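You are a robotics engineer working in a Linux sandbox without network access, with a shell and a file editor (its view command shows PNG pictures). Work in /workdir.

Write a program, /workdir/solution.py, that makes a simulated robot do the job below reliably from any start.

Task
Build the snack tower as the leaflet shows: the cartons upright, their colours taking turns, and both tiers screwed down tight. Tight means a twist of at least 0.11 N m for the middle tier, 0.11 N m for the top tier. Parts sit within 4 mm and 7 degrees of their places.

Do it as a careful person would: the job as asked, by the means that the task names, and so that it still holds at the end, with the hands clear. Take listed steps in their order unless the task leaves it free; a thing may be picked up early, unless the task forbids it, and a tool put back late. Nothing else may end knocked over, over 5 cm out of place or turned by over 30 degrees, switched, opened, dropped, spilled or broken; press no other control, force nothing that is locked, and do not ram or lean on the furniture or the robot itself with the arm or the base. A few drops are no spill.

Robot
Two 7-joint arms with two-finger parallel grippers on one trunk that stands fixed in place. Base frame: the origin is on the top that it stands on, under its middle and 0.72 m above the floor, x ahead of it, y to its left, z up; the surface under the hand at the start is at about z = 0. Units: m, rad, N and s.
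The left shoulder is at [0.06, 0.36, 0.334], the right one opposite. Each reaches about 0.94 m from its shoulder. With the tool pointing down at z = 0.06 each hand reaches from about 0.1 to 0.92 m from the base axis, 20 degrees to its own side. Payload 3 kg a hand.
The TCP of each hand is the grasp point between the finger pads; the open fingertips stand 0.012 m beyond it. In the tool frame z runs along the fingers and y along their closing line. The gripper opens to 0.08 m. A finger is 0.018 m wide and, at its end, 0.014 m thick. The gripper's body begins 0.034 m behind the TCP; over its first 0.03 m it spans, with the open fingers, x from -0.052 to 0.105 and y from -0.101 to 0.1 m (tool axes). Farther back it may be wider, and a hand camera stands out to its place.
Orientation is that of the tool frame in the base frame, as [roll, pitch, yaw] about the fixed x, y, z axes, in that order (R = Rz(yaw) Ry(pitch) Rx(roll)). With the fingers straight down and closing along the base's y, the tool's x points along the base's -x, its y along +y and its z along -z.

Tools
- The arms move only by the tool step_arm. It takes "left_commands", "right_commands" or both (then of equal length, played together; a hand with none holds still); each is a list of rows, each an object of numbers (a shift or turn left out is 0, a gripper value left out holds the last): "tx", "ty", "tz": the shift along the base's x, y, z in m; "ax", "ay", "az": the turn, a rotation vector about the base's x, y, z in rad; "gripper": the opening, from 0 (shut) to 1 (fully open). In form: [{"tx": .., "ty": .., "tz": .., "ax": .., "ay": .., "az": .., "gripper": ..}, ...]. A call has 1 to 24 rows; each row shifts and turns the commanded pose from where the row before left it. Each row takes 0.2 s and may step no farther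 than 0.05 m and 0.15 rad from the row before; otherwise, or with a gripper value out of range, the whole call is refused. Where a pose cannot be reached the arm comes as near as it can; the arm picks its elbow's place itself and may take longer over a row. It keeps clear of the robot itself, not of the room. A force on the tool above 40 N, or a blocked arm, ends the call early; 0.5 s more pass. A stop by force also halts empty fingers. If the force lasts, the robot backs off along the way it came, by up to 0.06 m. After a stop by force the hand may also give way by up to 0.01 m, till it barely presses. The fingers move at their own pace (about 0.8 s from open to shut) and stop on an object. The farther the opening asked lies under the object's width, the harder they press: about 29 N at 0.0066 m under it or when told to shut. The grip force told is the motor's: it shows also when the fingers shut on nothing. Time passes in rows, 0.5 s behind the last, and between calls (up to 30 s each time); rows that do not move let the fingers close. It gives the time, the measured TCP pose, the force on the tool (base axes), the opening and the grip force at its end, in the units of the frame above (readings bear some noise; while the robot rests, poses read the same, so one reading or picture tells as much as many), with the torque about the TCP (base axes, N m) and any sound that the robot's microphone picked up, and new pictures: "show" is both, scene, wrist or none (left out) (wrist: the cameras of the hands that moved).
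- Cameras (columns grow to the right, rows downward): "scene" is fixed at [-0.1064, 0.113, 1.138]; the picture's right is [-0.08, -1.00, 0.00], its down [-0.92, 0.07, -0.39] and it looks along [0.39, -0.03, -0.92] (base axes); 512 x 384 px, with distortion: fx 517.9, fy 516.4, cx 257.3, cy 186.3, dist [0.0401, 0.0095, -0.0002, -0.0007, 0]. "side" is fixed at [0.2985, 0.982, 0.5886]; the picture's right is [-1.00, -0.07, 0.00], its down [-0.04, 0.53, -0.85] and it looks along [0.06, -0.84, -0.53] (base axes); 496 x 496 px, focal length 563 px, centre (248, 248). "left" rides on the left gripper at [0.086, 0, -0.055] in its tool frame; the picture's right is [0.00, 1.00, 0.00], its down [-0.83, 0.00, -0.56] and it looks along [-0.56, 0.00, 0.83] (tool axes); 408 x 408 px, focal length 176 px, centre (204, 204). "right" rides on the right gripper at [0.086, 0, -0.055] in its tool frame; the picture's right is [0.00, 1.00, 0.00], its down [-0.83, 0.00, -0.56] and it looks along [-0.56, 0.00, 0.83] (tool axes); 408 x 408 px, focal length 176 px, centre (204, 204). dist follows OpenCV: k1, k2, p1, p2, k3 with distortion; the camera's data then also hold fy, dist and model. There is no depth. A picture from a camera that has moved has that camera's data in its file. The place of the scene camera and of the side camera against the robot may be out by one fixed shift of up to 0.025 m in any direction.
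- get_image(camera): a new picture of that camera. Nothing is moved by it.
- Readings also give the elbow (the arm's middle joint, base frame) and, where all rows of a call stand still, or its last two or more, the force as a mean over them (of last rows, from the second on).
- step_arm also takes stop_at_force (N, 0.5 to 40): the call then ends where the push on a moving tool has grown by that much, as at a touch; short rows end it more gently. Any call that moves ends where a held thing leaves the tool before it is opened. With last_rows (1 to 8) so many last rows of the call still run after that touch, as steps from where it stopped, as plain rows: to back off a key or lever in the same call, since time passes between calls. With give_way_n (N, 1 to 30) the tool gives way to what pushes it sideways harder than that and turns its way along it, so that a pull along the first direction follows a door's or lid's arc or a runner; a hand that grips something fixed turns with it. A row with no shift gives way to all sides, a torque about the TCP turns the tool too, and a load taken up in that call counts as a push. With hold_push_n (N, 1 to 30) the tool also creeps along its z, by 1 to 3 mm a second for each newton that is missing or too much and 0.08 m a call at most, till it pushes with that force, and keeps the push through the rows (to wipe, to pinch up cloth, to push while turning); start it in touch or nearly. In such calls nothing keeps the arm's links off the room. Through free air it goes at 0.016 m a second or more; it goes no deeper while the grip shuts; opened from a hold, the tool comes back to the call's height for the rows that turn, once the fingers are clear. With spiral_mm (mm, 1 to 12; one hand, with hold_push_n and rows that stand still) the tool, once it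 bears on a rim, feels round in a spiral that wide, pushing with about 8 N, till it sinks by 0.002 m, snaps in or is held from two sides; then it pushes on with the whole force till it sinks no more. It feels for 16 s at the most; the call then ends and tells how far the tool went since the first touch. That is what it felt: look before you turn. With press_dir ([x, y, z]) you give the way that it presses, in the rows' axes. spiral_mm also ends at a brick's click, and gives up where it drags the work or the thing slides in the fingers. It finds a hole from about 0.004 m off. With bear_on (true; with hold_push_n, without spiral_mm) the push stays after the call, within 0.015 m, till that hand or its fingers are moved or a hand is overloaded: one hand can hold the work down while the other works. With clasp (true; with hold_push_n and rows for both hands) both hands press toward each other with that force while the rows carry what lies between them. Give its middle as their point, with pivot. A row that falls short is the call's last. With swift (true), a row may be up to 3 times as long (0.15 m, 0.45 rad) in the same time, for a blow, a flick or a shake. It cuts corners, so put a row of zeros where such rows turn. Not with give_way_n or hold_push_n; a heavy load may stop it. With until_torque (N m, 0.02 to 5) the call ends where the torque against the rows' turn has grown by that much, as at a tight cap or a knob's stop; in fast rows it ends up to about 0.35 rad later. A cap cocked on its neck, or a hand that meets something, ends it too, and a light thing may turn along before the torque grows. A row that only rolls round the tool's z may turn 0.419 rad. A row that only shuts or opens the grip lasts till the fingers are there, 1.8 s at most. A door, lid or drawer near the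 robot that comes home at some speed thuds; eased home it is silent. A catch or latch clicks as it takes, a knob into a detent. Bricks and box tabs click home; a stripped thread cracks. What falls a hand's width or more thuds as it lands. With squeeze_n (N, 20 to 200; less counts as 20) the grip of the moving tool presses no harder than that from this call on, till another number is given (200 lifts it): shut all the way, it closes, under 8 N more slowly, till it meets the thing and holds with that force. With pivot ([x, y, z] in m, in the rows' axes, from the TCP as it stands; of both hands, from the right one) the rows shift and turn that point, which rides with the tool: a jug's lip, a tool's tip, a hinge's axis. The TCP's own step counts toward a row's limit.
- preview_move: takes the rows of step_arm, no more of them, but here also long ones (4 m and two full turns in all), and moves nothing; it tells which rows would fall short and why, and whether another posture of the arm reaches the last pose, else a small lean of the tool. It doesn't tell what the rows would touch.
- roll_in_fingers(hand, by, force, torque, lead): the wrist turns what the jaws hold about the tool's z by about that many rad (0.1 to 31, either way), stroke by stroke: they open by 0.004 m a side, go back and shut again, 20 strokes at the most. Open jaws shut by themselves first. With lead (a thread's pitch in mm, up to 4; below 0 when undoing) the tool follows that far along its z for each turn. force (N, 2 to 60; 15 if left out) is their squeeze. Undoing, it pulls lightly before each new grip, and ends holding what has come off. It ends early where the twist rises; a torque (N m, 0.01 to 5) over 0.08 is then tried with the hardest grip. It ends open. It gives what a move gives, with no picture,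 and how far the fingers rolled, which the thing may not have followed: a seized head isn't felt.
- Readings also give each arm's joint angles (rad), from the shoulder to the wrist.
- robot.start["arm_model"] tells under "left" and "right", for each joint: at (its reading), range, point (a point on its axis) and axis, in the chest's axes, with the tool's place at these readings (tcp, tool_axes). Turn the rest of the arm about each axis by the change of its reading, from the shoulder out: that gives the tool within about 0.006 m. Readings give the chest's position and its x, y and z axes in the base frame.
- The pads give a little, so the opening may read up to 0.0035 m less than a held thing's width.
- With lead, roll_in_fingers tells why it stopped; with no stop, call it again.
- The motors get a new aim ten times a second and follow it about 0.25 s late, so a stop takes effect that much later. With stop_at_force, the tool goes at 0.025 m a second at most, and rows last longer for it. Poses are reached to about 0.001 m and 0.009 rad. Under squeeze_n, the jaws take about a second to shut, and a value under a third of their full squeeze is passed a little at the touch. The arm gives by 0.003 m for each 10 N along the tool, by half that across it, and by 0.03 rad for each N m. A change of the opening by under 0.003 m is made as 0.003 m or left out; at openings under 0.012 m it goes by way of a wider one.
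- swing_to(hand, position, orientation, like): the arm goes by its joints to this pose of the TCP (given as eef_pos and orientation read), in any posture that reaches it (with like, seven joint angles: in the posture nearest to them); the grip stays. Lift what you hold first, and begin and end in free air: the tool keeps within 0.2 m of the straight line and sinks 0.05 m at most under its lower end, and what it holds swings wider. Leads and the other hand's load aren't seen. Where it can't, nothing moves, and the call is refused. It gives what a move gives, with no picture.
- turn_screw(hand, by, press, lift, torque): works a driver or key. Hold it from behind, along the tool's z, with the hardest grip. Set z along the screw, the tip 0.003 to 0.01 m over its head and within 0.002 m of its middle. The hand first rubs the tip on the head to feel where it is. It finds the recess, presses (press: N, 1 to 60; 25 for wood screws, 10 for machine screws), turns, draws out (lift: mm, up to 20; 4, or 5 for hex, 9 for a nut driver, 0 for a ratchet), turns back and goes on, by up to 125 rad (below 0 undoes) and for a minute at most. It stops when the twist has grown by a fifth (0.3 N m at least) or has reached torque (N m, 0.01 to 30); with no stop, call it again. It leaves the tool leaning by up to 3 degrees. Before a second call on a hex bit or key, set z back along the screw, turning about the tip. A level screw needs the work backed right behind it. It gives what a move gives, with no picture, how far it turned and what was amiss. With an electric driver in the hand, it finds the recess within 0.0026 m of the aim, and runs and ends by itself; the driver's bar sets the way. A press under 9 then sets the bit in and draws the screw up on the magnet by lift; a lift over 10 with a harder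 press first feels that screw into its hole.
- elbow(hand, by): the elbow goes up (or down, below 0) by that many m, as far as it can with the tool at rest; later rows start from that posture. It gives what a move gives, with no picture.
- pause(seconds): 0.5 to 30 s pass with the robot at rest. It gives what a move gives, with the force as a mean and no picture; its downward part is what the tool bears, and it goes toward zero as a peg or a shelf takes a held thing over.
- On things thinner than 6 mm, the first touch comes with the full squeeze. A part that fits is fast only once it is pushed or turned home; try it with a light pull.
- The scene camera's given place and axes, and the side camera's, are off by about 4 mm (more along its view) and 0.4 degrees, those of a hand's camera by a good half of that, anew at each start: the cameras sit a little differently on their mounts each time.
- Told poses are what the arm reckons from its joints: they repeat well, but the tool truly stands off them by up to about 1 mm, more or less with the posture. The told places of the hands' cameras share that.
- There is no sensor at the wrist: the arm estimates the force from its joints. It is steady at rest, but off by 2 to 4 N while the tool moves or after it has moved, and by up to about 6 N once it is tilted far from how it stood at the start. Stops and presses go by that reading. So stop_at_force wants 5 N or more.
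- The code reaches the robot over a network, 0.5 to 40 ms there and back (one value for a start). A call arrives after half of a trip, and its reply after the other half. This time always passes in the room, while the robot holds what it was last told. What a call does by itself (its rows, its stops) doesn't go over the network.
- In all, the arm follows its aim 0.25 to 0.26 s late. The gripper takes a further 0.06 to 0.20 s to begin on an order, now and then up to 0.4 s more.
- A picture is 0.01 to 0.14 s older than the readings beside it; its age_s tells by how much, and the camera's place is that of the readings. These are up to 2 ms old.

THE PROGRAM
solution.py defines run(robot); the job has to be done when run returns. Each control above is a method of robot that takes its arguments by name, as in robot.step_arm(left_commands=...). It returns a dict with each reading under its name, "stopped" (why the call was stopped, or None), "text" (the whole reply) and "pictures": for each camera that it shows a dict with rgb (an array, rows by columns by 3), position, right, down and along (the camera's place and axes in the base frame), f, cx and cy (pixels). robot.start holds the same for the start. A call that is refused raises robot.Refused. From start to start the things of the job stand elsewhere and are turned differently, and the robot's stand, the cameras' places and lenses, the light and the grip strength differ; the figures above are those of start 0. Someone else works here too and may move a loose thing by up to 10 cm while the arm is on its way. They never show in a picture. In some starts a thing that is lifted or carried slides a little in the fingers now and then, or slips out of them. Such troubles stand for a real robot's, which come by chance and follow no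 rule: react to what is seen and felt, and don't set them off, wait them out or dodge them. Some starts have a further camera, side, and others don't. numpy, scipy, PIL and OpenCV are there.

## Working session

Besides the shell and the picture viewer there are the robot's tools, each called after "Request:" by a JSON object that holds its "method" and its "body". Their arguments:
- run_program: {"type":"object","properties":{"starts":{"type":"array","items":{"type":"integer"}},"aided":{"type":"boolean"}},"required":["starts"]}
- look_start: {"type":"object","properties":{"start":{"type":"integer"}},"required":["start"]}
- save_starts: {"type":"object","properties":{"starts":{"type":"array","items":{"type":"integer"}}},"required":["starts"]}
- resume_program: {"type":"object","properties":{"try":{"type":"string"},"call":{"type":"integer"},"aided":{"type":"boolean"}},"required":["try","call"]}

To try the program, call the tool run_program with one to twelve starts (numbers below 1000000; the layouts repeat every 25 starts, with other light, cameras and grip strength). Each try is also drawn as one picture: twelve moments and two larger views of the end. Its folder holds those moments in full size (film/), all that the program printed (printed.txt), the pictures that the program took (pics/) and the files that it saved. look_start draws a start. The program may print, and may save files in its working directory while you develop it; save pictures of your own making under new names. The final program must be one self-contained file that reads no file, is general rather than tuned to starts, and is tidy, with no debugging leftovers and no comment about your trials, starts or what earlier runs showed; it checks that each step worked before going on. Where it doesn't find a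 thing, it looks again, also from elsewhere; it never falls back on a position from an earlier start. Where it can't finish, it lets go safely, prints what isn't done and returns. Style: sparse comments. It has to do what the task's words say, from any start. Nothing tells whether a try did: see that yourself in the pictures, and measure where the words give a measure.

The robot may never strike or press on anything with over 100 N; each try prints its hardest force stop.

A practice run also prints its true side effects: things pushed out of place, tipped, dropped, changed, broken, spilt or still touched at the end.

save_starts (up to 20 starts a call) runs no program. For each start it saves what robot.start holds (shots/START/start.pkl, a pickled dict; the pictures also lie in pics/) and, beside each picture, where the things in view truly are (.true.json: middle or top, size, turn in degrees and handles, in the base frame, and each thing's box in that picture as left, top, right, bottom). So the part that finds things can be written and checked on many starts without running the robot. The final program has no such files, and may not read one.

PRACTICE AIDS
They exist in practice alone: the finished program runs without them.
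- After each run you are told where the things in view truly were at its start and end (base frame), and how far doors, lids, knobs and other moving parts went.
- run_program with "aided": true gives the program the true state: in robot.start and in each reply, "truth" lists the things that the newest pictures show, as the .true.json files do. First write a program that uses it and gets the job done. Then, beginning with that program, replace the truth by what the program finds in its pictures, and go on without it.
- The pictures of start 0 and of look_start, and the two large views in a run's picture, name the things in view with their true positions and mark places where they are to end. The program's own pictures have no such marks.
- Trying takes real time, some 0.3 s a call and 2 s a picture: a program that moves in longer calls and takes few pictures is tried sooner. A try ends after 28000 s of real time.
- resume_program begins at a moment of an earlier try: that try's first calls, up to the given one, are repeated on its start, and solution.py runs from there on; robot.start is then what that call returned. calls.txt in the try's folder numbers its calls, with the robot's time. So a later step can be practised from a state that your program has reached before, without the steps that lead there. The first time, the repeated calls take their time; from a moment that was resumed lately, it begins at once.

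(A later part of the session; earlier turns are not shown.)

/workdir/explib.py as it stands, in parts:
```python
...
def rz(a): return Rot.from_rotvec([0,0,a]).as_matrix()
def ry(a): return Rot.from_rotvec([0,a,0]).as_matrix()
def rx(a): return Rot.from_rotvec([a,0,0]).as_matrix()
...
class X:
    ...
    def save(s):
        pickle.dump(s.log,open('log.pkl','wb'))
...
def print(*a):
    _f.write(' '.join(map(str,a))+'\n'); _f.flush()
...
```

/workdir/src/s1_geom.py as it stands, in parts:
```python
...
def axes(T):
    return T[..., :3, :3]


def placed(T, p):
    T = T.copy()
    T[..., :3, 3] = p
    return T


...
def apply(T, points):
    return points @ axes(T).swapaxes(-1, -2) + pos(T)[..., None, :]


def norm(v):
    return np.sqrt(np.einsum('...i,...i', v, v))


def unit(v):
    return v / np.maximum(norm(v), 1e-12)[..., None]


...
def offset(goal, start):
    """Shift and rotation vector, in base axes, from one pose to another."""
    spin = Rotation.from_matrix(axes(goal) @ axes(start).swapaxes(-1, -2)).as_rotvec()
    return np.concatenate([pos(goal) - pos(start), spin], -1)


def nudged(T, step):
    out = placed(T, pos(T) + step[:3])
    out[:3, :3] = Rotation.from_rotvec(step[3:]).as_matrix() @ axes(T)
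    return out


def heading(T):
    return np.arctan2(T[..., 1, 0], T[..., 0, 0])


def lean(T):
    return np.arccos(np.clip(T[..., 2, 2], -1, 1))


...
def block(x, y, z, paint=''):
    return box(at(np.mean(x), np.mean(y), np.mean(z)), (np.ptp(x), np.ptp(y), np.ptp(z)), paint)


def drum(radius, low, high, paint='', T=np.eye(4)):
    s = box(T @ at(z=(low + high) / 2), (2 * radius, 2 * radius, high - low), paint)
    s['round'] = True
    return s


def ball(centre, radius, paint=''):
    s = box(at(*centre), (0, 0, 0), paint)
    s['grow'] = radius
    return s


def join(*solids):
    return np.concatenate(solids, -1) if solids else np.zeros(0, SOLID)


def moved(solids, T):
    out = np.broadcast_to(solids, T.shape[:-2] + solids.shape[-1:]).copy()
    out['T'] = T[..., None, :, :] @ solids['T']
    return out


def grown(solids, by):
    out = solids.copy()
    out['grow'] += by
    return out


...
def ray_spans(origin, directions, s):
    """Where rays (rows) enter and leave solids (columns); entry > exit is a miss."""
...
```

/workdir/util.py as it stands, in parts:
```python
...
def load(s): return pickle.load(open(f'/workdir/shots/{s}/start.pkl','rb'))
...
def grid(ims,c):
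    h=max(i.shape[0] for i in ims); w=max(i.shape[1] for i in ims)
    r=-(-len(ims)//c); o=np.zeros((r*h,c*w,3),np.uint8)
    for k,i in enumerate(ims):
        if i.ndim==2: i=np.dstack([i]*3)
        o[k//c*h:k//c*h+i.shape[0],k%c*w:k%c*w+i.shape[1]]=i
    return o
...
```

View /workdir/v/a.png

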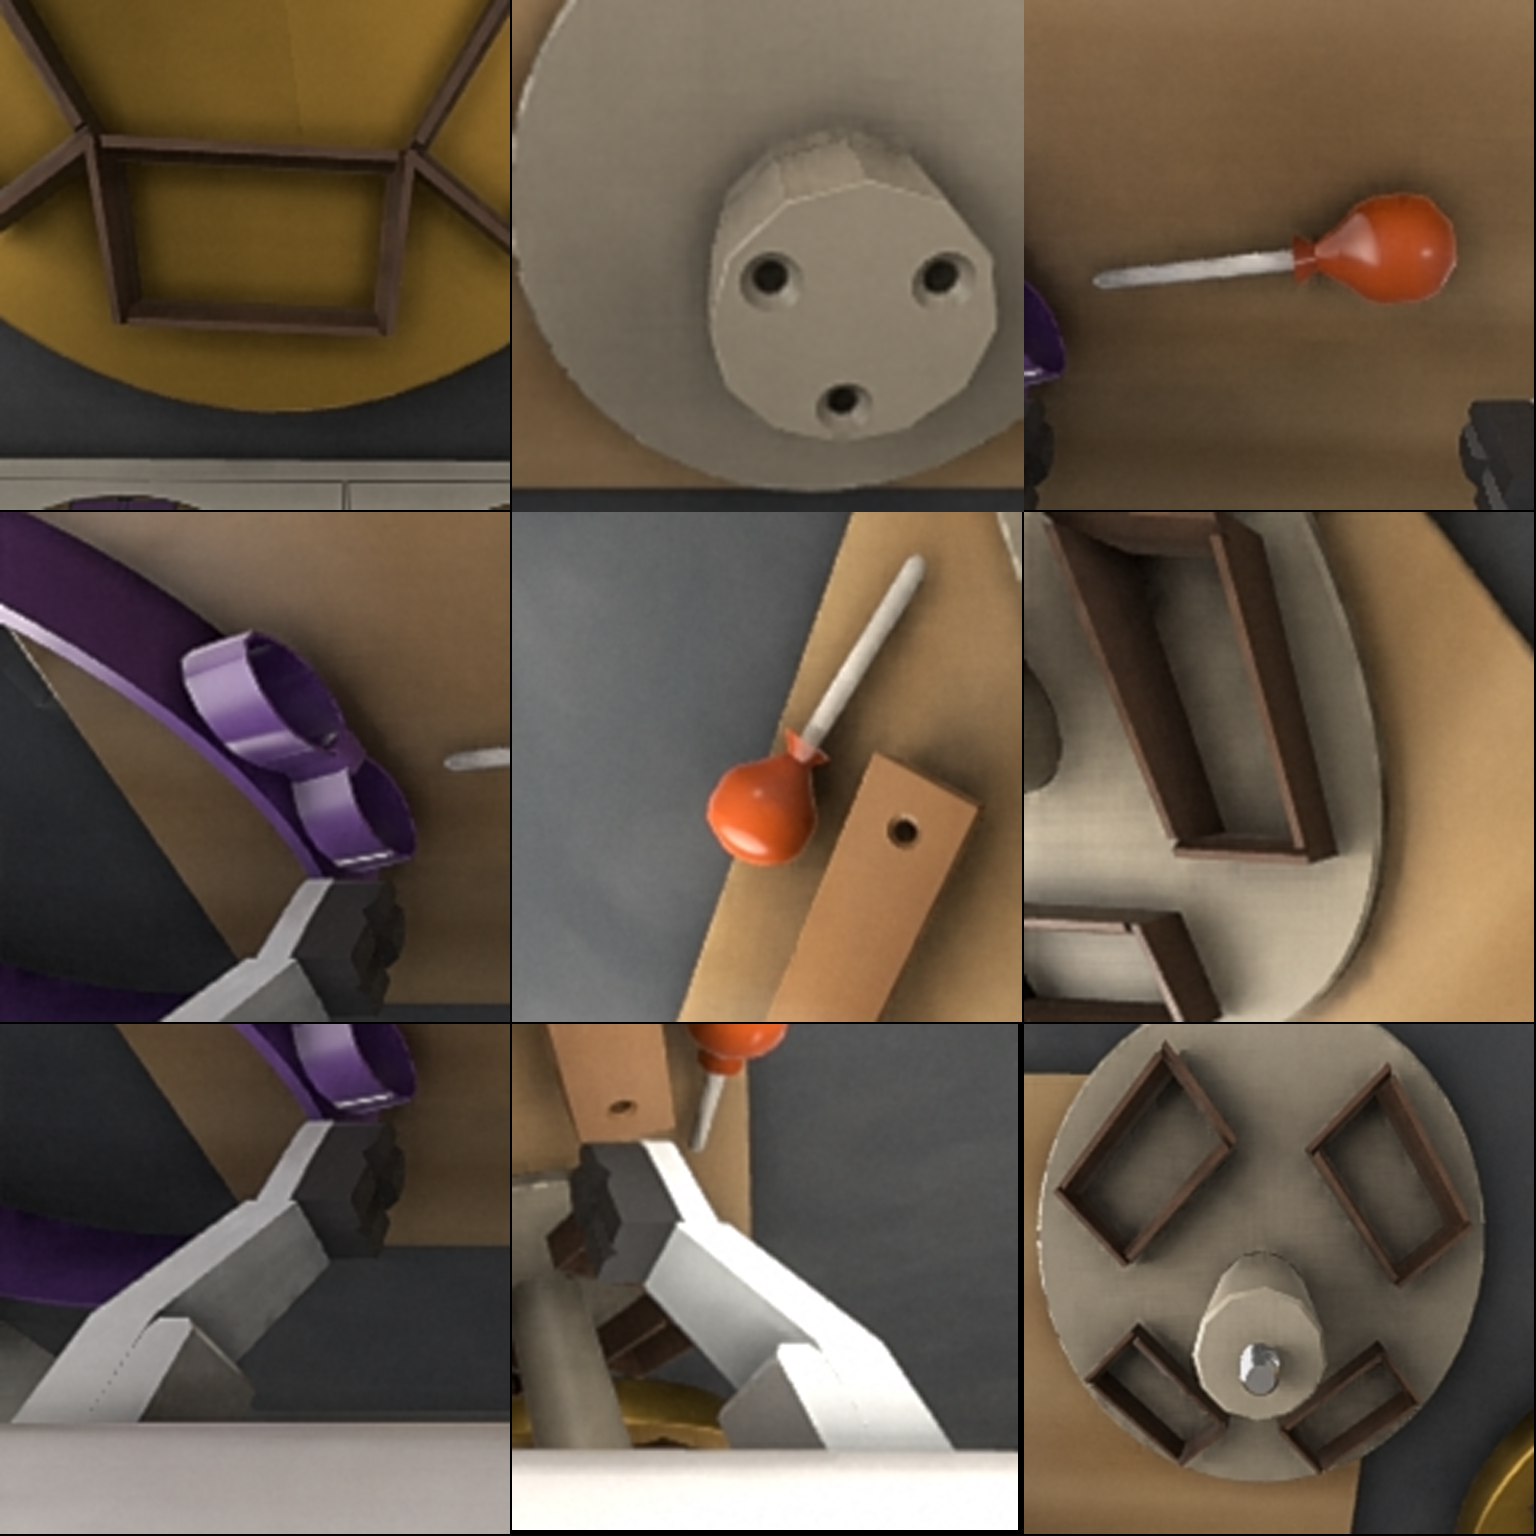

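```bash
cd /workdir && cat > src/s2_models.py <<'E'


# ---------------------------------------------------------------- shapes

# A sample of a crease between faces a and b, or of a round side of that radius about the tangent.
EDGE = np.dtype([('p', float, 3), ('tangent', float, 3), ('radius', float), ('a', float, 3), ('b', float, 3),
                 ('owner', int)])


def sphere_points(n):
    z = (np.arange(n) + 0.5) / n * 2 - 1
    angle = np.arange(n) * 2.399963
    return np.stack([np.sqrt(1 - z * z) * np.cos(angle), np.sqrt(1 - z * z) * np.sin(angle), z], 1)


def edge_samples(solids, step):
    found = []

    def add(p, tangent, radius=0.0, a=(0, 0, 0), b=(0, 0, 0)):
        e = np.zeros(len(p), EDGE)
        R = axes(s['T']).T
        e['p'], e['tangent'], e['a'], e['b'] = apply(s['T'], p), tangent @ R, a @ R, b @ R
        e['radius'], e['owner'] = radius, owner
        found.append(e)

    def spread(half):
        n = int(2 * half / step + 0.3)
        return ((np.arange(n) + 1) / (n + 1) * 2 - 1)[:, None] * half

    eye = np.eye(3)
    for owner, s in enumerate(solids):
        half = s['half']
        if not s['paint']:
            continue
        if not half.any():
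            add(np.zeros((48, 3)), sphere_points(48), s['grow'])
        elif s['round']:
            ring = rz(np.linspace(0, 2 * np.pi, max(12, int(6 * half[0] / step + 0.3)), endpoint=False))
            out, along = ring[:, :3, 0], ring[:, :3, 1]
            for sign in (-1, 1):
                add(out * half[0] + sign * half[2] * UP, along, a=out, b=sign * UP)
                add(spread(half[2]) * UP, sign * UP, half[0])
        else:
            for i, u, v in itertools.product(range(3), (-1, 1), (-1, 1)):
                a, b = u * eye[(i + 1) % 3], v * eye[(i + 2) % 3]
                add(spread(half[i]) * eye[i] + (a + b) * half, eye[i], a=a, b=b)
    return np.concatenate(found)


class Shape:
    def __init__(self, *solids, step=0.003):
        self.solids = join(*solids)
        self.edges = edge_samples(self.solids, step)
        self.radius = norm(self.edges['p']).max() + self.solids['grow'].max()


def around(n):
    return rz(np.arange(n) * 2 * np.pi / n)


def hand_solids(width):
    finger = join(block((-0.009, 0.009), (0, 0.0145), (-0.006, 0.012)),
                  box(at(0, 0.0155, -0.015) @ rx(0.62), (0.021, 0.011, 0.022)),
                  block((-0.0105, 0.0105), (0.003, 0.0265), (-0.036, -0.022)))
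    return join(moved(finger, at(y=width / 2)), moved(finger, rz(np.pi) @ at(y=width / 2)),
                block((-0.021, 0.021), (-0.102, 0.102), (-0.11, -0.034)),
                block((-0.053, 0.075), (-0.018, 0.018), (-0.1, -0.047)),
                block((0.068, 0.106), (-0.022, 0.022), (-0.09, -0.046)),
                block((-0.025, 0.025), (-0.095, 0.095), (-0.145, -0.11)),
                drum(0.05, -0.16, -0.09))
E
cat > src/s3_vision.py <<'E'


# ---------------------------------------------------------------- measuring in pictures

# Weights on log red, green and blue whose sum is higher on a paint than beside it.
TONES = {'red': (2.4, -2.0, -0.4), 'teal': (-2.4, 1.6, 0.8), 'pink': (1.2, -3.6, 2.4), 'yellow': (0, 2.6, -2.4),
         'purple': (0, -3.0, 3.0), 'orange': (3.2, -2.4, -0.8), 'brown': (0, -3.0, 0), 'beige': (-0.4, 0, 3.6),
         'white': (0, 0, 2.6), 'wood': (4.0, 0, -3.0), 'paper': (1.5, 1.5, 0), 'plain': (0, 0, 0)}
BODY_ROW = 342


def lookup(image, pixels):
    flat = pixels.reshape(-1, 2).astype(np.float32)
    padded = np.resize(flat, (-(-len(flat) // 512), 512, 2))
    values = cv2.remap(image, padded, None, cv2.INTER_LINEAR, borderMode=cv2.BORDER_CONSTANT)
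    return values.reshape((-1,) + image.shape[2:])[:len(flat)].reshape(pixels.shape[:-1] + image.shape[2:])


class View:
    """A hand camera's picture, with what of the robot stood in its way."""

    def __init__(self, picture, tool, blockers, mount=np.eye(4)):
        rgb = np.asarray(picture['rgb'], np.float32)
        pale = (np.ptp(rgb, axis=2) < 0.16 * rgb.max(2)) & (rgb.max(2) < 245)
        pale[:BODY_ROW + 22] = False
        cast = rgb[pale].mean(0) if pale.sum() > 300 else np.ones(3, np.float32)
        self.rgb = rgb * (cast.mean() / cast)
        told = at(*picture['position'])
        told[:3, :3] = Rotation.from_matrix(np.array([picture[k] for k in ('right', 'down', 'along')]).T).as_matrix()
        self.T = told @ mount
        self.f, self.centre = picture['f'], np.array([picture['cx'], picture['cy']]) - 0.5
        self.tool, self.blockers = tool, blockers

    def project(self, points):
        local = (points - pos(self.T)) @ axes(self.T)
        depth = np.maximum(local[..., 2], 1e-4)
        return local[..., :2] * (self.f / depth)[..., None] + self.centre, depth

    def shows(self, pixels, margin=3):
        return ((pixels > margin) & (pixels < np.array([self.rgb.shape[1] - 1, BODY_ROW]) - margin)).all(-1)


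def open_edges(view, shape, T, others, most=160):
    """The edge samples of a posed shape that a view shows."""
    e, R, eye = shape.edges, axes(T).T, pos(view.T)
    p = apply(T, e['p'])
    facing_a, facing_b = dot(e['a'] @ R, unit(p - eye)), dot(e['b'] @ R, unit(p - eye))
    inner = (facing_a < -0.12) & (facing_b < -0.12)
    index = np.flatnonzero((inner | (facing_a * facing_b <= 0)) & view.shows(view.project(p)[0]))
    index = index[np.linspace(0, len(index) - 1, min(len(index), most)).astype(int)]
    e, p, inner = e[index], p[index], inner[index]
    tangent = e['tangent'] @ R
    ray = p - eye - tangent * dot(p - eye, tangent)[:, None]
    normal = unit(np.cross(tangent, ray))
    normal[dot(normal, (e['a'] + e['b']) @ R) < 0] *= -1
    k = np.minimum(e['radius'] / np.maximum(norm(ray), 1e-6), 1)[:, None]
    normal = normal * np.sqrt(1 - k * k) - k * unit(ray)
    p = p + normal * e['radius'][:, None]
    pixel, depth = view.project(p)

    sight = unit(pos(T) - eye)
    others = join(others, view.blockers)
    others = others[norm(np.cross(pos(others['T']) - eye, sight)) < norm(others['half']) + others['grow'] + shape.radius]
    solids = join(moved(shape.solids, T), others)
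    enter, leave = ray_spans(eye, p + normal * 0.0002 - eye, solids)
    hit = (enter < leave) & (leave > 0)
    hit[np.arange(len(e)), e['owner']] = False
    paint = shape.solids['paint'][e['owner']]
    behind = np.where(hit, enter, 9).argmin(1)
    alike = hit.any(1) & (solids['paint'][behind] == paint)
    clear = ~(hit & (enter < 1 - 0.002 / depth[:, None])).any(1) & view.shows(pixel) & (k[:, 0] < 0.9)
    flat = (normal @ axes(view.T))[:, :2]
    found = dict(index=index, p=p, normal=normal, pixel=pixel, across=unit(flat), paint=paint, rim=~inner,
                 plain=inner | alike | (paint == 'plain'), gain=view.f / depth / np.maximum(norm(flat), 1e-6))
    return {name: value[clear] for name, value in found.items()}


def match_edges(view, e, window):
    """How many pixels outward of each sample the picture's edge lies, and how clear it is."""
    if not len(e['p']):
        return np.zeros(0), np.zeros(0)
    steps = np.arange(-np.ceil(window) - 2, np.ceil(window) + 2.1, 0.5)
    line = e['pixel'][:, None] + steps[:, None] * e['across'][:, None]
    beside = (e['across'][:, ::-1] * (0.7, -0.7))[:, None]
    strip = np.clip(np.stack([line - beside, line, line + beside]), 0, view.rgb.shape[1] - 1)
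    rgb = lookup(view.rgb, strip).mean(0)
    logs = np.log(rgb + 10)
    jump = logs[:, :-6] - logs[:, 6:]
    slope = norm(rgb[:, 2:-4] - rgb[:, 4:-2])
    tone = np.array([TONES[paint] for paint in e['paint']])
    strength = np.tanh(np.where(e['plain'][:, None], 2.0 * norm(jump), dot(jump, tone[:, None])))
    before, here, after = slope[:, :-2], slope[:, 1:-1], slope[:, 2:]
    steps, strength = steps[4:-4], strength[:, 1:-1] * ((here >= before) & (here > after))
    strength = strength * (here > 0.7 * ndimage.maximum_filter1d(here * (strength > 0.2), 7, axis=1))
    best = np.arange(len(rgb)), (strength * np.exp(-0.5 * (steps / window) ** 2)).argmax(1)
    bend = np.minimum(before[best] - 2 * here[best] + after[best], -1e-6)
    shift = steps[best[1]] + 0.25 * np.clip((before[best] - after[best]) / bend, -1, 1)
    return shift, np.clip((strength[best] - 0.15) / 0.45, 0, 1)


def spread_of(shift, spin):
    return np.diag(1 / np.concatenate([np.broadcast_to(shift, 3), np.broadcast_to(spin, 3)]) ** 2)


LOOSE = spread_of(0.02, 0.4)


def fit_pose(shape, T, views, others, windows=(4, 2.5, 1.5), prior=None, weight=LOOSE):
    """Moves a pose till the shape's edges lie on those in the views; also gives the share that do."""
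    prior = T if prior is None else prior
    quality = 0.0
    for window in windows:
        rows = []
        for view in views:
            e = open_edges(view, shape, T, others, most=max(110, 420 // len(views)))
            shift, clear = match_edges(view, e, window)
            J = e['gain'][:, None] * np.hstack([e['normal'], np.cross(e['p'] - pos(T), e['normal'])])
            trust = clear * np.where(e['plain'], 0.5, 1) * min(1, 50 / max(len(shift), 1)) / 0.5 ** 2
            rows.append((J, shift, trust, clear, np.where(e['plain'], 0.25, 1.0)))
        J, shift, trust, clear, share = (np.concatenate(column) for column in zip(*rows))
        if len(shift) < 8:
            return T, 0.0
        pull, step = offset(prior, T), np.zeros(6)
        for scale in window * np.array([1.0, 0.6, 0.45, 0.35, 0.35]):
            w = trust / (1 + ((shift - J @ step) / scale) ** 2) ** 1.5
            step = np.linalg.solve(J.T @ (J * w[:, None]) + weight, J.T @ (w * shift) + weight @ pull)
        T = nudged(T, step)
        quality = float((share * clear * np.exp(-0.5 * ((shift - J @ step) / 0.8) ** 2)).sum() / (share.sum() + 4))
    return T, quality
E
cat > dev.py <<'E'
import glob, pickle, time, sys, os
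from util import save, grid
exec(''.join(open(f).read() for f in sorted(glob.glob('/workdir/src/s[0-9]*.py'))))
np.set_printoptions(precision=4,suppress=True,linewidth=170)
def tool_of(st,h):
    T=at(*st[h+'_eef_pos']); T[:3,:3]=Rotation.from_euler('xyz',st[h+'_orientation']).as_matrix(); return T
def logviews(path,mount=None):
    out=[]
    for l in pickle.load(open(path+'/log.pkl','rb')):
        h=l['cam']
        if h not in('left','right'): continue
        T=tool_of(l['state'],h)
        v=View(l['pic'],T,moved(grown(hand_solids(l['state'][h+'_width'])[:6],.002),T),np.eye(4) if mount is None else mount[h]); v.hand=h; v.log=l; v.width=l['state'][h+'_width']; out.append(v)
    return out
def overlay(v,items,k=3,crop=None,others=None,size=None):
    im=cv2.resize(np.clip(v.rgb,0,255).astype(np.uint8),None,fx=k,fy=k,interpolation=cv2.INTER_CUBIC); P=[]
    for sh,T in items:
        e=open_edges(v,sh,T,join() if others is None else others,most=2000)
        for p,pl in zip(e['pixel'],e['plain']):
            cv2.circle(im,tuple(np.round(((p+.5)*k-.5)*8).astype(int)),5 if k<3 else 8,(0,160,255) if pl else (0,255,0),-1,cv2.LINE_AA,3); P.append(p)
    if crop and P:
        P=np.array(P); c=(P.min(0)+P.max(0))/2; r=np.ptp(P,axis=0).max()/2+crop
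        a=np.maximum((c-r)*k,0).astype(int); b=((c+r)*k).astype(int); im=im[a[1]:b[1],a[0]:b[0]]
    if size: s=size/max(im.shape[:2]); im=cv2.resize(im,None,fx=s,fy=s,interpolation=cv2.INTER_AREA if s<1 else cv2.INTER_LINEAR)
    return im
def backp(v,u,w,z):
    d=axes(v.T)@np.r_[(np.array([u,w])-v.centre)/v.f,1]; o=pos(v.T); return o+d*(z-o[2])/d[2]
def tri(*obs):
    A=np.zeros((3,3));b=np.zeros(3)
    for v,u,w in obs:
        d=unit(axes(v.T)@np.r_[(np.array([u,w])-v.centre)/v.f,1]); M=np.eye(3)-np.outer(d,d); A+=M; b+=M@pos(v.T)
    return np.linalg.solve(A,b)
SURVEYS={**{s:f'runs/004_start{s}' for s in range(4)},**{s:f'runs/005_start{s}' for s in(4,5,6,7,9,10,11)},**{s:f'runs/006_start{s}' for s in(8,12,13,14,15,16,17,18,19,20,21,23)}}
E
cat > t1.py <<'E'
from dev import *
V=logviews('runs/005_start33')
for t in V[12].log['truth']: 
    if 'carton' not in t['name']: print(t)
k=1/.7
print('knob',tri((V[15],(989-858)*k,140*k),(V[17],(1547-1430)*k,176*k),(V[18],131*k,(394-245)*k),(V[19],(437-286)*k,(385-245)*k)))
print('holder mid',tri((V[25],(413-286)*k,(620-490)*k),(V[26],(763-572)*k,(622-490)*k),(V[22],(1298-1144)*k,(281-245)*k)))
print('holder end',tri((V[25],(466-286)*k,(618-490)*k),(V[26],(771-572)*k,(662-490)*k),(V[22],(1346-1144)*k,(299-245)*k)))
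print('holes',[backp(V[18],u*k,(w-245)*k,.04) for u,w in((119,388),(141,388),(129,404))])
print('corners',backp(V[14],(720-572)*k,42*k,.008),backp(V[15],(1049-858)*k,123*k,.008),backp(V[25],(352-286)*k,(591-490)*k,.008))
E
python t1.py
```

```text
{'name': 'gold tower base', 'centre': [0.353, -0.003, 0.062], 'size': [0.194, 0.194, 0.124], 'yaw': 4.0, 'tilt': 0, 'foot_top_z': [0.0, 0.124]}
{'name': 'purple ribbon hoop', 'centre': [0.479, -0.399, 0.019], 'size': [0.163, 0.176, 0.022], 'yaw': 176.0, 'tilt': 0, 'foot_top_z': [0.008, 0.03]}
{'name': 'orange lollipop', 'centre': [0.277, -0.327, 0.015], 'size': [0.021, 0.021, 0.076], 'yaw': -6.0, 'tilt': 82, 'foot_top_z': [-0.001, 0.031]}
{'name': 'orange lollipop', 'centre': [0.359, -0.432, 0.015], 'size': [0.021, 0.021, 0.076], 'yaw': 83.0, 'tilt': 82, 'foot_top_z': [-0.001, 0.031]}
{'name': 'orange lollipop', 'centre': [0.327, -0.479, 0.01], 'size': [0.021, 0.021, 0.076], 'yaw': -62.0, 'tilt': 89, 'foot_top_z': [-0.001, 0.021]}
{'name': 'middle tier', 'centre': [0.341, -0.223, 0.047], 'size': [0.144, 0.144, 0.078], 'yaw': -88.0, 'tilt': 0, 'foot_top_z': [0.008, 0.086]}
knob [ 0.5055 -0.2257  0.043 ]
holder mid [ 0.3105 -0.3962  0.0303]
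holder end [ 0.3079 -0.3397  0.0291]
holes [array([ 0.5164, -0.2328,  0.04  ]), array([ 0.4963, -0.2291,  0.04  ]), array([ 0.512 , -0.2118,  0.04  ])]
corners [ 0.2613 -0.1477  0.008 ] [ 0.5592 -0.138   0.008 ] [ 0.2748 -0.4729  0.008 ]
```

```bash
cd /workdir && cat > ba.py <<'E'
from dev import *
from scipy.optimize import least_squares
P=dict(bR=.097,bH=.020,pw=.0565,pt=.0305,ph=.012,pr=.060,postR=.015,postH=.112,scR=.004,
 mR=.072,mH=.004,mw=.0465,mt=.0255,mph=.012,mr=.047,mpR=.0153,mpH=.066,
 tR=.05,tH=.004,kR=.019,kH=.035,hr=.0125,hR=.0024,
 oR=.0815,ow=.003,hl=.145,hw=.024,hh=.022,hs=.056,lR=.0105,sR=.002,sL=.0655)
def shapes(P):
    g=type('G',(),P)
    return dict(
     base=join(drum(g.bR,0,g.bH,'yellow'),box(around(6)@at(0,g.pr,g.bH+g.ph/2),(g.pw,g.pt,g.ph),'brown'),drum(g.postR,g.bH,g.postH,'beige'),drum(g.scR,g.postH,.124)),
     mid=join(drum(g.mR,0,g.mH,'beige'),box(around(4)@at(0,g.mr,g.mH+g.mph/2),(g.mw,g.mt,g.mph),'brown'),drum(g.mpR,g.mH,g.mpH,'beige'),drum(g.scR,g.mpH,.078)),
     top=join(drum(g.tR,0,g.tH,'beige'),drum(g.kR,g.tH,g.kH,'beige'),drum(g.hR,g.kH-.0016,g.kH-.0015,'brown',around(3)@at(0,g.hr))),
     holder=join(box(at(z=g.hh/2),(g.hw,g.hl,g.hh),'plain'),drum(.0026,g.hh-.0016,g.hh-.0015,'brown',at(0,np.array([-1,0,1])*g.hs))),
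     lol=join(ball((0,0,0),g.lR,'orange'),drum(.0075,-.024,-.004),drum(g.sR,-g.sL,-.022,'white')))
def lol(c,yaw,tilt):
    T=at(*c)@rz((yaw-90)*DEG)@ry(tilt*DEG); return T@at(z=.0275)
def bundle(V,objs,P,free,windows=(6,4,3,2,1.5,1.2,1.2)):
    told=[v.T.copy() for v in V]; mount=np.zeros(6); dv=np.zeros((len(V),6))
    def cam(i,m,d): return nudged(told[i]@nudged(np.eye(4),m),d)
    for it,w in enumerate(windows):
        S={k:Shape(s) for k,s in shapes(P).items()}; obs=[]
        for i,v in enumerate(V):
            v.T=cam(i,mount,dv[i])
            for j,(k,T) in enumerate(objs):
                e=open_edges(v,S[k],T,join(*[moved(S[a].solids,b) for n,(a,b) in enumerate(objs) if n!=j]),400)
                s,c=match_edges(v,e,w); ok=(c>.3)&(norm(e['p']-pos(v.T))<.35)
                if ok.sum()<8: continue
                own=S[k].edges['owner'][e['index']][ok]; so=S[k].solids[own]
                loc=apply(inv(T@so['T']),e['p'][ok][:,None])[:,0]/(so['half']+so['grow'][:,None])
                obs.append((i,j,own,loc,(e['pixel']+s[:,None]*e['across'])[ok],e['across'][ok],c[ok]))
        n=6+6*len(objs)+len(free)+6*len(V)
        H=np.zeros((n,n)); g=np.zeros(n); sh0=shapes(P); shd=[shapes({**P,f:P[f]+1e-5}) for f in free]; R=[]
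        for i,j,own,loc,px,ac,c in obs:
            k,T=objs[j]
            def res(m=mount,T=T,sh=sh0,d=dv[i]):
                so=sh[k][own]; X=apply(T@so['T'],(loc*(so['half']+so['grow'][:,None]))[:,None])[:,0]
                V[i].T=cam(i,m,d); return dot(V[i].project(X)[0]-px,ac)
            r=res(); J=np.zeros((len(r),n)); E=np.eye(6)*1e-5
            for a in range(6):
                J[:,a]=res(m=mount+E[a])-r; J[:,6+6*j+a]=res(T=nudged(T,E[a]))-r; J[:,n-6*len(V)+6*i+a]=res(d=dv[i]+E[a])-r
            for a in range(len(free)): J[:,6+6*len(objs)+a]=res(sh=shd[a])-r
            J/=1e-5; W=c/(1+(r/(.4*w))**2)**1.5/.25*min(1,60/len(r)); H+=J.T@(J*W[:,None]); g-=J.T@(W*r); R.append(r)
        pr=np.r_[[1/.003**2]*3,[1/.005**2]*3,np.tile([1e2,1e2,1e2,10,10,10],len(objs)),[1/(.0002 if it<1 else .003)**2]*len(free),np.tile([1/.0005**2]*3+[1/.001**2]*3,len(V))]
        x0=np.r_[mount,np.zeros(6*len(objs)+len(free)),dv.ravel()]
        x=np.linalg.solve(H+np.diag(pr),g-pr*x0)
        mount=mount+x[:6]; objs=[(k,nudged(T,x[6+6*j:12+6*j])) for j,(k,T) in enumerate(objs)]
        for a,f in enumerate(free): P[f]+=x[6+6*len(objs)+a]
        dv=dv+x[n-6*len(V):].reshape(-1,6)
        print(w,np.median(np.abs(np.concatenate(R))).round(3),(mount*1000).round(2))
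    for i,v in enumerate(V): v.T=cam(i,mount,dv[i])
    print({f:round(float(P[f])*1000,2) for f in free}); print('dv',dv.std(0)*1000)
    for k,T in objs: print(k,pos(T),(heading(T)/DEG).round(1),(lean(T)/DEG).round(1))
    return objs,mount
if __name__=='__main__':
    V=[v for v in logviews('runs/005_start33') if v.hand=='right']
    objs=[('base',at(.353,-.003)@rz(4*DEG)),('mid',at(.341,-.223,.008)@rz(-43*DEG)),('top',at(.506,-.2255,.008)@rz(-15*DEG)),('holder',at(.310,-.396,.008)@rz(2.5*DEG)),('lol',lol([.277,-.327,.015],-6,82)),('lol',lol([.359,-.432,.015],83,82))]
    objs,m=bundle(V,objs,P,[k for k in P if k not in('bR','scR','oR','ow')])
    S={k:Shape(s) for k,s in shapes(P).items()}
    pickle.dump(([v.T for v in V],objs,m,P),open('ba33.pkl','wb'))
    save('a',grid([overlay(V[i],[(S[objs[j][0]],objs[j][1])],4,6,size=500) for i,j in((3,0),(6,0),(13,1),(15,1),(18,2),(23,4))],3))
E
time python ba.py
```

```text
6 1.646 [ 0.69 -0.78 -0.4   3.68 -2.12 -1.28]
4 0.772 [ 0.99 -1.23 -0.83  3.16 -2.82 -1.65]
3 0.465 [ 1.13 -1.41 -1.03  2.86 -3.07 -1.11]
2 0.378 [ 1.18 -1.52 -1.04  2.72 -3.14 -0.69]
1.5 0.335 [ 1.19 -1.56 -1.1   2.58 -3.1  -0.55]
1.2 0.305 [ 1.19 -1.59 -1.15  2.45 -3.04 -0.49]
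1.2 0.289 [ 1.18 -1.6  -1.19  2.4  -2.97 -0.47]
{'bH': 17.56, 'pw': 54.78, 'pt': 28.42, 'ph': 12.28, 'pr': 61.03, 'postR': 16.04, 'postH': 110.94, 'mR': 72.09, 'mH': 0.49, 'mw': 45.22, 'mt': 24.06, 'mph': 11.67, 'mr': 48.04, 'mpR': 14.73, 'mpH': 60.37, 'tR': 55.88, 'tH': 0.11, 'kR': 19.88, 'kH': 30.86, 'hr': 13.54, 'hR': 2.28, 'hl': 140.45, 'hw': 23.68, 'hh': 19.93, 'hs': 56.89, 'lR': 10.75, 'sR': 1.81, 'sL': 64.17}
dv [0.1488 0.1853 0.3238 0.3697 0.3758 0.5883]
base [ 0.3537 -0.0023  0.0006] 4.3 0.1
mid [ 0.3412 -0.2223  0.0122] -42.8 0.0
top [ 0.5064 -0.2253  0.0124] -21.4 0.2
holder [ 0.3077 -0.397   0.0076] 2.3 0.9
lol [ 0.2746 -0.3539  0.0187] -96.4 82.0
lol [ 0.3866 -0.435   0.0186] -6.6 82.8
real	0m5.273s
user	0m8.244s
sys	0m0.084s
```

View /workdir/v/a.png

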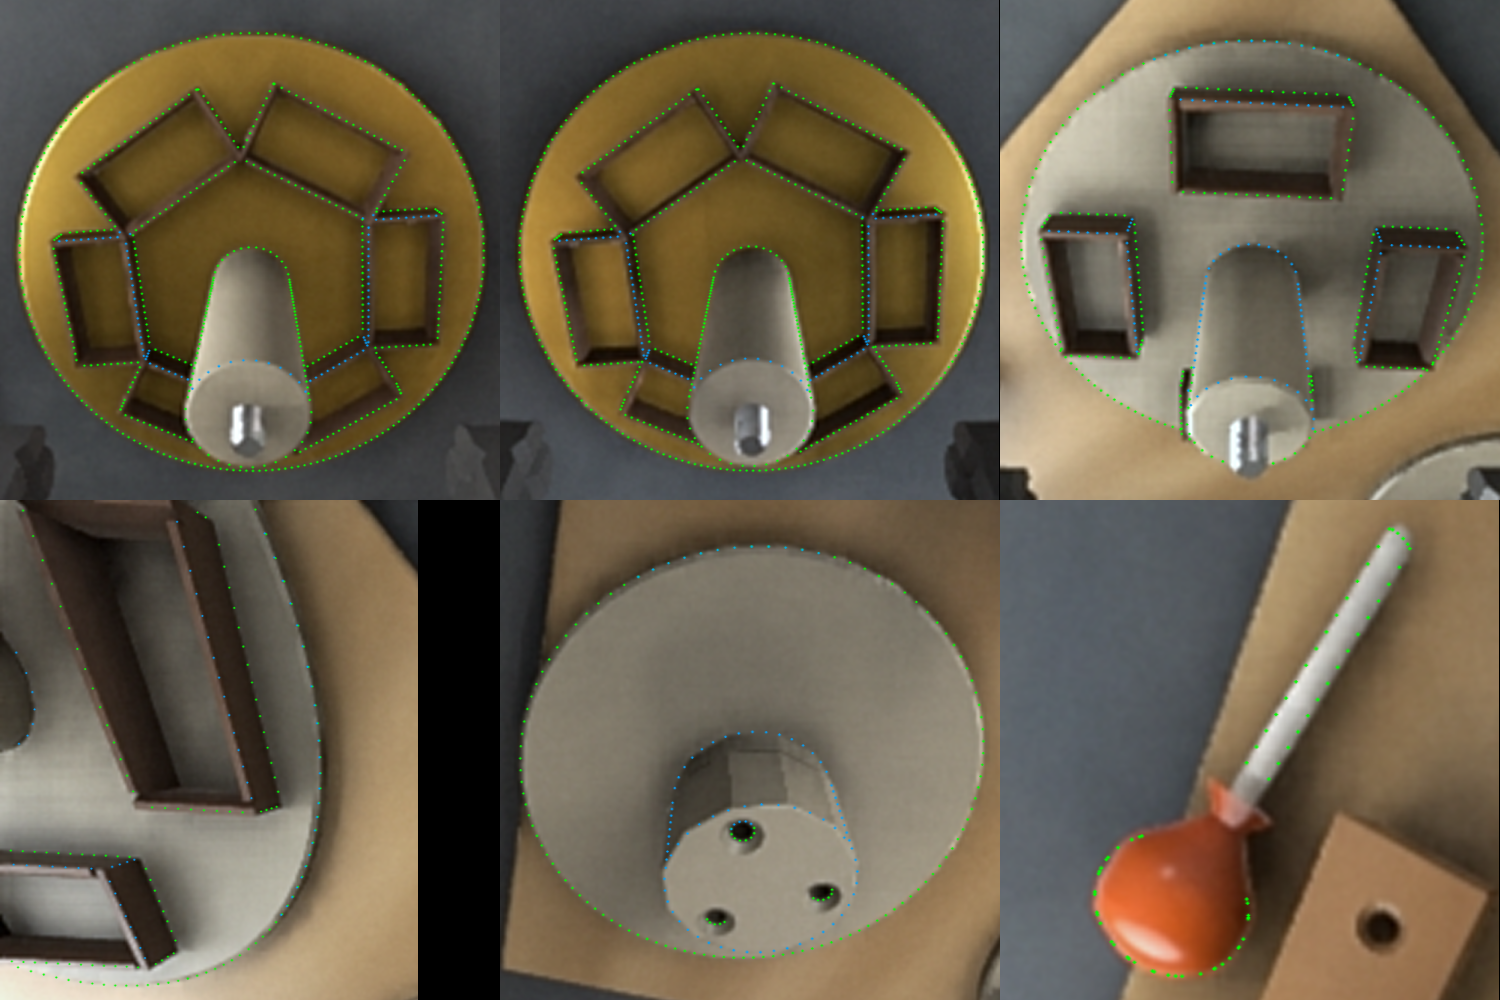

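```bash
cd /workdir && cat > t1.py <<'E'
import ba
from ba import *
Ts,objs,m,P=pickle.load(open('ba33.pkl','rb'))
P.update(b0=.002,bH=.0175,ph=.0115,lw=.0565,lt=.030,mlw=.0465,mlt=.0255,m0=.0035,mH=.0045,mpH=.065,kH=.035,pw=.054,pt=.0275,mw=.044,mt=.023,mph=.0115)
def shapes(P):
    g=type('G',(),P)
    return dict(
     base=join(drum(g.bR,g.b0,g.bH,'yellow'),drum(.093,0,.02),box(around(6)@at(0,g.pr,.0245),(g.pw,g.pt,.009),'brown'),box(around(6)@at(0,g.pr,.02+g.ph-.001),(g.lw,g.lt,.002),'brown'),drum(g.postR,.02,g.postH,'beige'),drum(g.scR,g.postH,.124)),
     mid=join(drum(g.mR,g.m0,g.mH,'beige'),box(around(4)@at(0,g.mr,.0095),(g.mw,g.mt,.009),'brown'),box(around(4)@at(0,g.mr,.005+g.mph-.001),(g.mlw,g.mlt,.002),'brown'),drum(g.mpR,g.mH,g.mpH,'beige'),drum(g.scR,g.mpH,.078)),
     top=join(drum(g.tR,g.m0,g.mH,'beige'),drum(g.kR,g.mH,g.kH,'beige'),drum(g.hR,g.kH-.0016,g.kH-.0015,'brown',around(3)@at(0,g.hr))),
     holder=join(box(at(z=g.hh/2),(g.hw,g.hl,g.hh),'plain'),drum(.0026,g.hh-.0016,g.hh-.0015,'brown',at(0,np.array([-1,0,1])*g.hs))),
     lol=join(ball((0,0,0),g.lR,'orange'),drum(.0075,-.024,-.004),drum(g.sR,-g.sL,-.022,'white')))
ba.shapes=shapes
V=[v for v in logviews('runs/005_start33') if v.hand=='right']
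objs=[(k,placed(T,np.r_[pos(T)[:2],.008]) if k in('mid','top') else T) for k,T in objs]
objs,m=bundle(V,objs,P,[k for k in P if k not in('bR','scR','oR','ow','tH')],(5,3,2,1.5,1.2,1.2,1,1))
pickle.dump(([v.T for v in V],objs,m,P),open('ba33b.pkl','wb'))
V=[v for v in logviews('runs/005_start33',{'right':nudged(np.eye(4),m),'left':np.eye(4)}) if v.hand=='right']
print(inv(V[3].tool)@logviews('runs/005_start33')[4].T, V[3].f,V[3].width)
med=np.median([v.rgb for v in V],0).astype(np.uint8)
im=cv2.resize(med[240:370,0:150],None,fx=8,fy=8,interpolation=cv2.INTER_CUBIC)
save('a',im)
E
time python t1.py
```

```text
5 1.463 [ 0.62 -0.53 -0.41  3.53 -1.13 -1.38]
3 0.661 [ 0.9  -1.15 -0.51  2.89 -1.85 -1.03]
2 0.46 [ 1.07 -1.41 -0.59  2.46 -2.51 -0.58]
1.5 0.412 [ 1.14 -1.57 -0.61  2.17 -2.82 -0.27]
1.2 0.392 [ 1.18 -1.62 -0.63  2.02 -2.96 -0.17]
1.2 0.382 [ 1.21 -1.65 -0.68  1.93 -3.04 -0.12]
1 0.331 [ 1.21 -1.66 -0.73  1.86 -3.04 -0.14]
1 0.325 [ 1.2  -1.66 -0.8   1.81 -2.99 -0.18]
{'bH': 18.01, 'pw': 54.9, 'pt': 28.37, 'ph': 11.45, 'pr': 60.84, 'postR': 16.03, 'postH': 111.77, 'mR': 71.97, 'mH': 4.07, 'mw': 45.1, 'mt': 24.13, 'mph': 11.2, 'mr': 47.87, 'mpR': 14.69, 'mpH': 64.27, 'tR': 55.82, 'kR': 19.87, 'kH': 34.69, 'hr': 13.54, 'hR': 2.3, 'hl': 138.71, 'hw': 23.4, 'hh': 20.2, 'hs': 57.04, 'lR': 10.77, 'sR': 1.81, 'sL': 63.86, 'b0': 0.75, 'lw': 54.13, 'lt': 27.44, 'mlw': 44.87, 'mlt': 23.31, 'm0': 3.98}
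dv [0.1335 0.24   0.3196 0.2924 0.29   0.5097]
base [ 0.3538 -0.0023 -0.0003] 4.2 0.2
mid [ 0.3412 -0.2222  0.0082] -42.7 0.1
top [ 0.5063 -0.2253  0.0085] -21.3 0.2
holder [ 0.3074 -0.3962  0.007 ] 2.3 2.0
lol [ 0.2749 -0.3535  0.0187] -96.8 81.8
lol [ 0.3867 -0.4347  0.0186] -6.5 82.8
[[ 0.0002 -0.8265 -0.5629  0.0849]
 [ 1.     -0.0001  0.0005  0.0008]
 [-0.0005 -0.5629  0.8265 -0.0547]
 [ 0.      0.      0.      1.    ]] 175.7 0.0799
real	0m8.142s
user	0m11.618s
sys	0m0.240s
```

View /workdir/v/a.png

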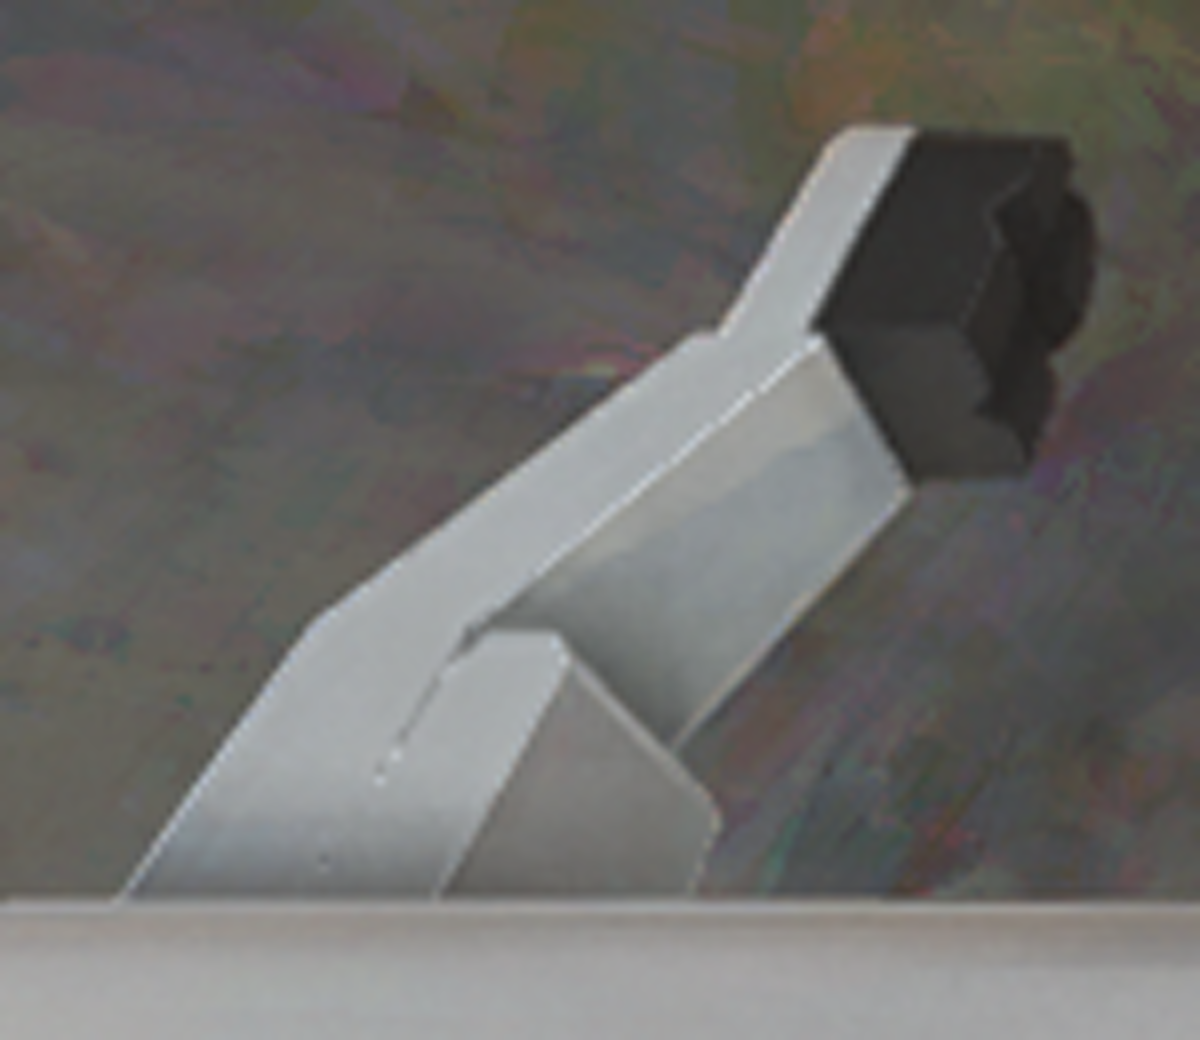

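```bash
cd /workdir && cat > t1.py <<'E'
from dev import *
Ts,objs,m,P=pickle.load(open('ba33b.pkl','rb'))
V=[v for v in logviews('runs/005_start33',{'right':nudged(np.eye(4),m),'left':np.eye(4)}) if v.hand=='right']
for s in (0,4,8,12,13):
    W=logviews(SURVEYS[s])
    for h in('left','right'):
        o=np.array([offset(inv(v.tool)@v.T,inv(V[3].tool)@V[3].T@inv(nudged(np.eye(4),m))) for v in W if v.hand==h])*1000; print(s,h,o.mean(0).round(1),o.std(0).round(2),W[0].f,[v.width for v in W if v.hand==h][:3])
C=np.mean([inv(v.tool)@v.T for v in V],0)
def bp(u,w,x):
    d=axes(C)@np.r_[(np.array([u/8-.5,w/8+240-.5])-V[0].centre)/V[0].f,1]; o=pos(C); p=o+d*(x-o[0])/d[0]; p[1]=-p[1]; return p
S=np.array([[bp(*a),bp(*b)] for a,b in [((855,126,.009),(905,126,.009)),((730,315,.009),(828,150,.009)),((905,150,.009),(818,310,.009)),((835,352,.007),(900,468,-.007)),((340,605,.0105),(670,355,.009)),((140,870,.0105),(295,650,.0105)),((895,510,-.009),(695,728,-.0105)),((750,902,.019),(1600,902,.019))]])
def shape(S):
    sh=Shape(ball((0,0,-1),1e-4,'white'))
    seg=np.concatenate([S[:,::-1],S*(1,-1,1)]); u=np.linspace(0,1,8)[:,None]
    e=np.zeros(len(seg)*8,EDGE); e['p']=np.concatenate([a+(b-a)*u for a,b in seg]); e['tangent']=np.repeat(unit(seg[:,1]-seg[:,0]),8,0); sh.edges=e; return sh
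import dev; dev.BODY_ROW=400
for v in V: v.blockers=join()
for it in range(3):
    sh=shape(S); A=np.full((len(V),128),np.nan); N=np.zeros((128,3))
    for i,v in enumerate(V):
        e=open_edges(v,sh,v.tool,join()); s,c=match_edges(v,e,2); A[i,e['index']]=np.where(c>.5,s/e['gain'],np.nan); N[e['index']]=e['normal']@axes(v.tool)
    d=np.nanmedian(A,0).reshape(2,8,8); N=N.reshape(2,8,8,3)
    print((np.nanmean(d,2)*1000).round(2),(~np.isnan(A)).mean(0).reshape(2,8,8).mean(2).round(1)[0])
    for k in range(8):
        dd=np.nanmean([d[0,k,::-1],d[1,k]],0); pf=np.polyfit(np.linspace(0,1,8),dd,1); n=N[1,k,4]*(1,-1,1)
        S[k,0]+=n*pf[1]; S[k,1]+=n*(pf[0]+pf[1])
print(((S-[0,.04,0])*1000).round(1).reshape(8,6).tolist())
E
time python t1.py
```

```text
0 left [ 0.7 -0.9 -0.2  0.6  0.3 -0.8] [0.75 0.61 0.19 0.34 0.73 0.56] 175.7 [0.08, 0.08, 0.08]
0 right [ 0.6 -0.5  0.3  0.8  1.2 -0.5] [0.81 0.52 0.21 0.81 0.51 0.61] 175.7 [0.08, 0.08, 0.08]
4 left [ 0.7 -0.6 -0.3  0.6  0.5  1.3] [0.37 0.65 0.19 0.8  0.49 0.44] 175.7 [0.0801, 0.0801, 0.0801]
4 right [ 0.7 -1.   0.3  0.1  0.6  1.3] [0.57 0.47 0.21 0.24 0.34 0.59] 175.7 [0.0801, 0.0801, 0.0801]
8 left [ 0.4 -0.6 -0.3  0.1  0.7 -1.1] [0.52 0.83 0.29 0.78 0.72 0.35] 175.7 [0.0801, 0.0801, 0.0801]
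8 right [ 0.7 -1.   0.4  0.7  0.2 -1.1] [0.67 0.51 0.26 0.92 0.88 0.66] 175.7 [0.0801, 0.0801, 0.0801]
12 left [ 1.  -0.6  0.  -0.   0.6  1. ] [0.43 0.51 0.15 0.8  0.57 0.31] 175.7 [0.08, 0.08, 0.08]
12 right [ 0.5 -0.6  0.3  0.6  0.5  1. ] [0.32 0.55 0.13 0.94 0.54 0.6 ] 175.7 [0.08, 0.08, 0.08]
13 left [ 0.8 -0.5 -0.4 -0.6  0.7  2.3] [0.74 0.69 0.3  0.38 0.46 0.23] 175.7 [0.0799, 0.0799, 0.0799]
13 right [ 0.3 -0.9  0.4 -0.3  0.6  2.2] [0.66 0.68 0.24 0.85 0.86 0.6 ] 175.7 [0.0799, 0.0799, 0.0799]
[[-0.45 -0.08 -0.05  0.05 -0.3  -0.39  0.01 -0.1 ]
 [-0.34 -0.01  0.14 -0.1  -0.15 -0.07  0.03 -0.05]] [0.9 0.8 0.9 0.9 0.8 0.6 0.7 0.5]
[[-0.04 -0.13 -0.1   0.06 -0.09 -0.21  0.   -0.03]
 [ 0.04  0.03  0.16 -0.08 -0.03 -0.3   0.05 -0.01]] [0.9 0.7 0.9 0.9 0.7 0.5 0.7 0.5]
[[-0.04 -0.05 -0.12  0.06 -0.06  0.03 -0.03 -0.04]
 [ 0.05  0.03  0.13 -0.11  0.01 -0.08  0.09  0.01]] [0.9 0.7 0.9 0.9 0.7 0.5 0.7 0.5]
[[8.7, 12.8, 9.9, 8.8, 9.3, 10.0], [8.9, 13.7, -4.0, 8.9, 13.6, 8.2], [8.9, 8.3, 8.2, 9.0, 8.6, -3.7], [7.0, 7.5, -5.2, -7.0, 7.9, -5.0], [10.3, 23.6, -21.0, 8.8, 15.8, -6.7], [10.1, 24.0, -31.6, 10.2, 24.2, -22.9], [-8.9, 8.0, -6.6, -10.6, 15.0, -18.7], [19.0, -7.2, -35.1, 19.0, -39.9, -35.1]]
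real	0m3.299s
user	0m3.264s
sys	0m0.148s
```

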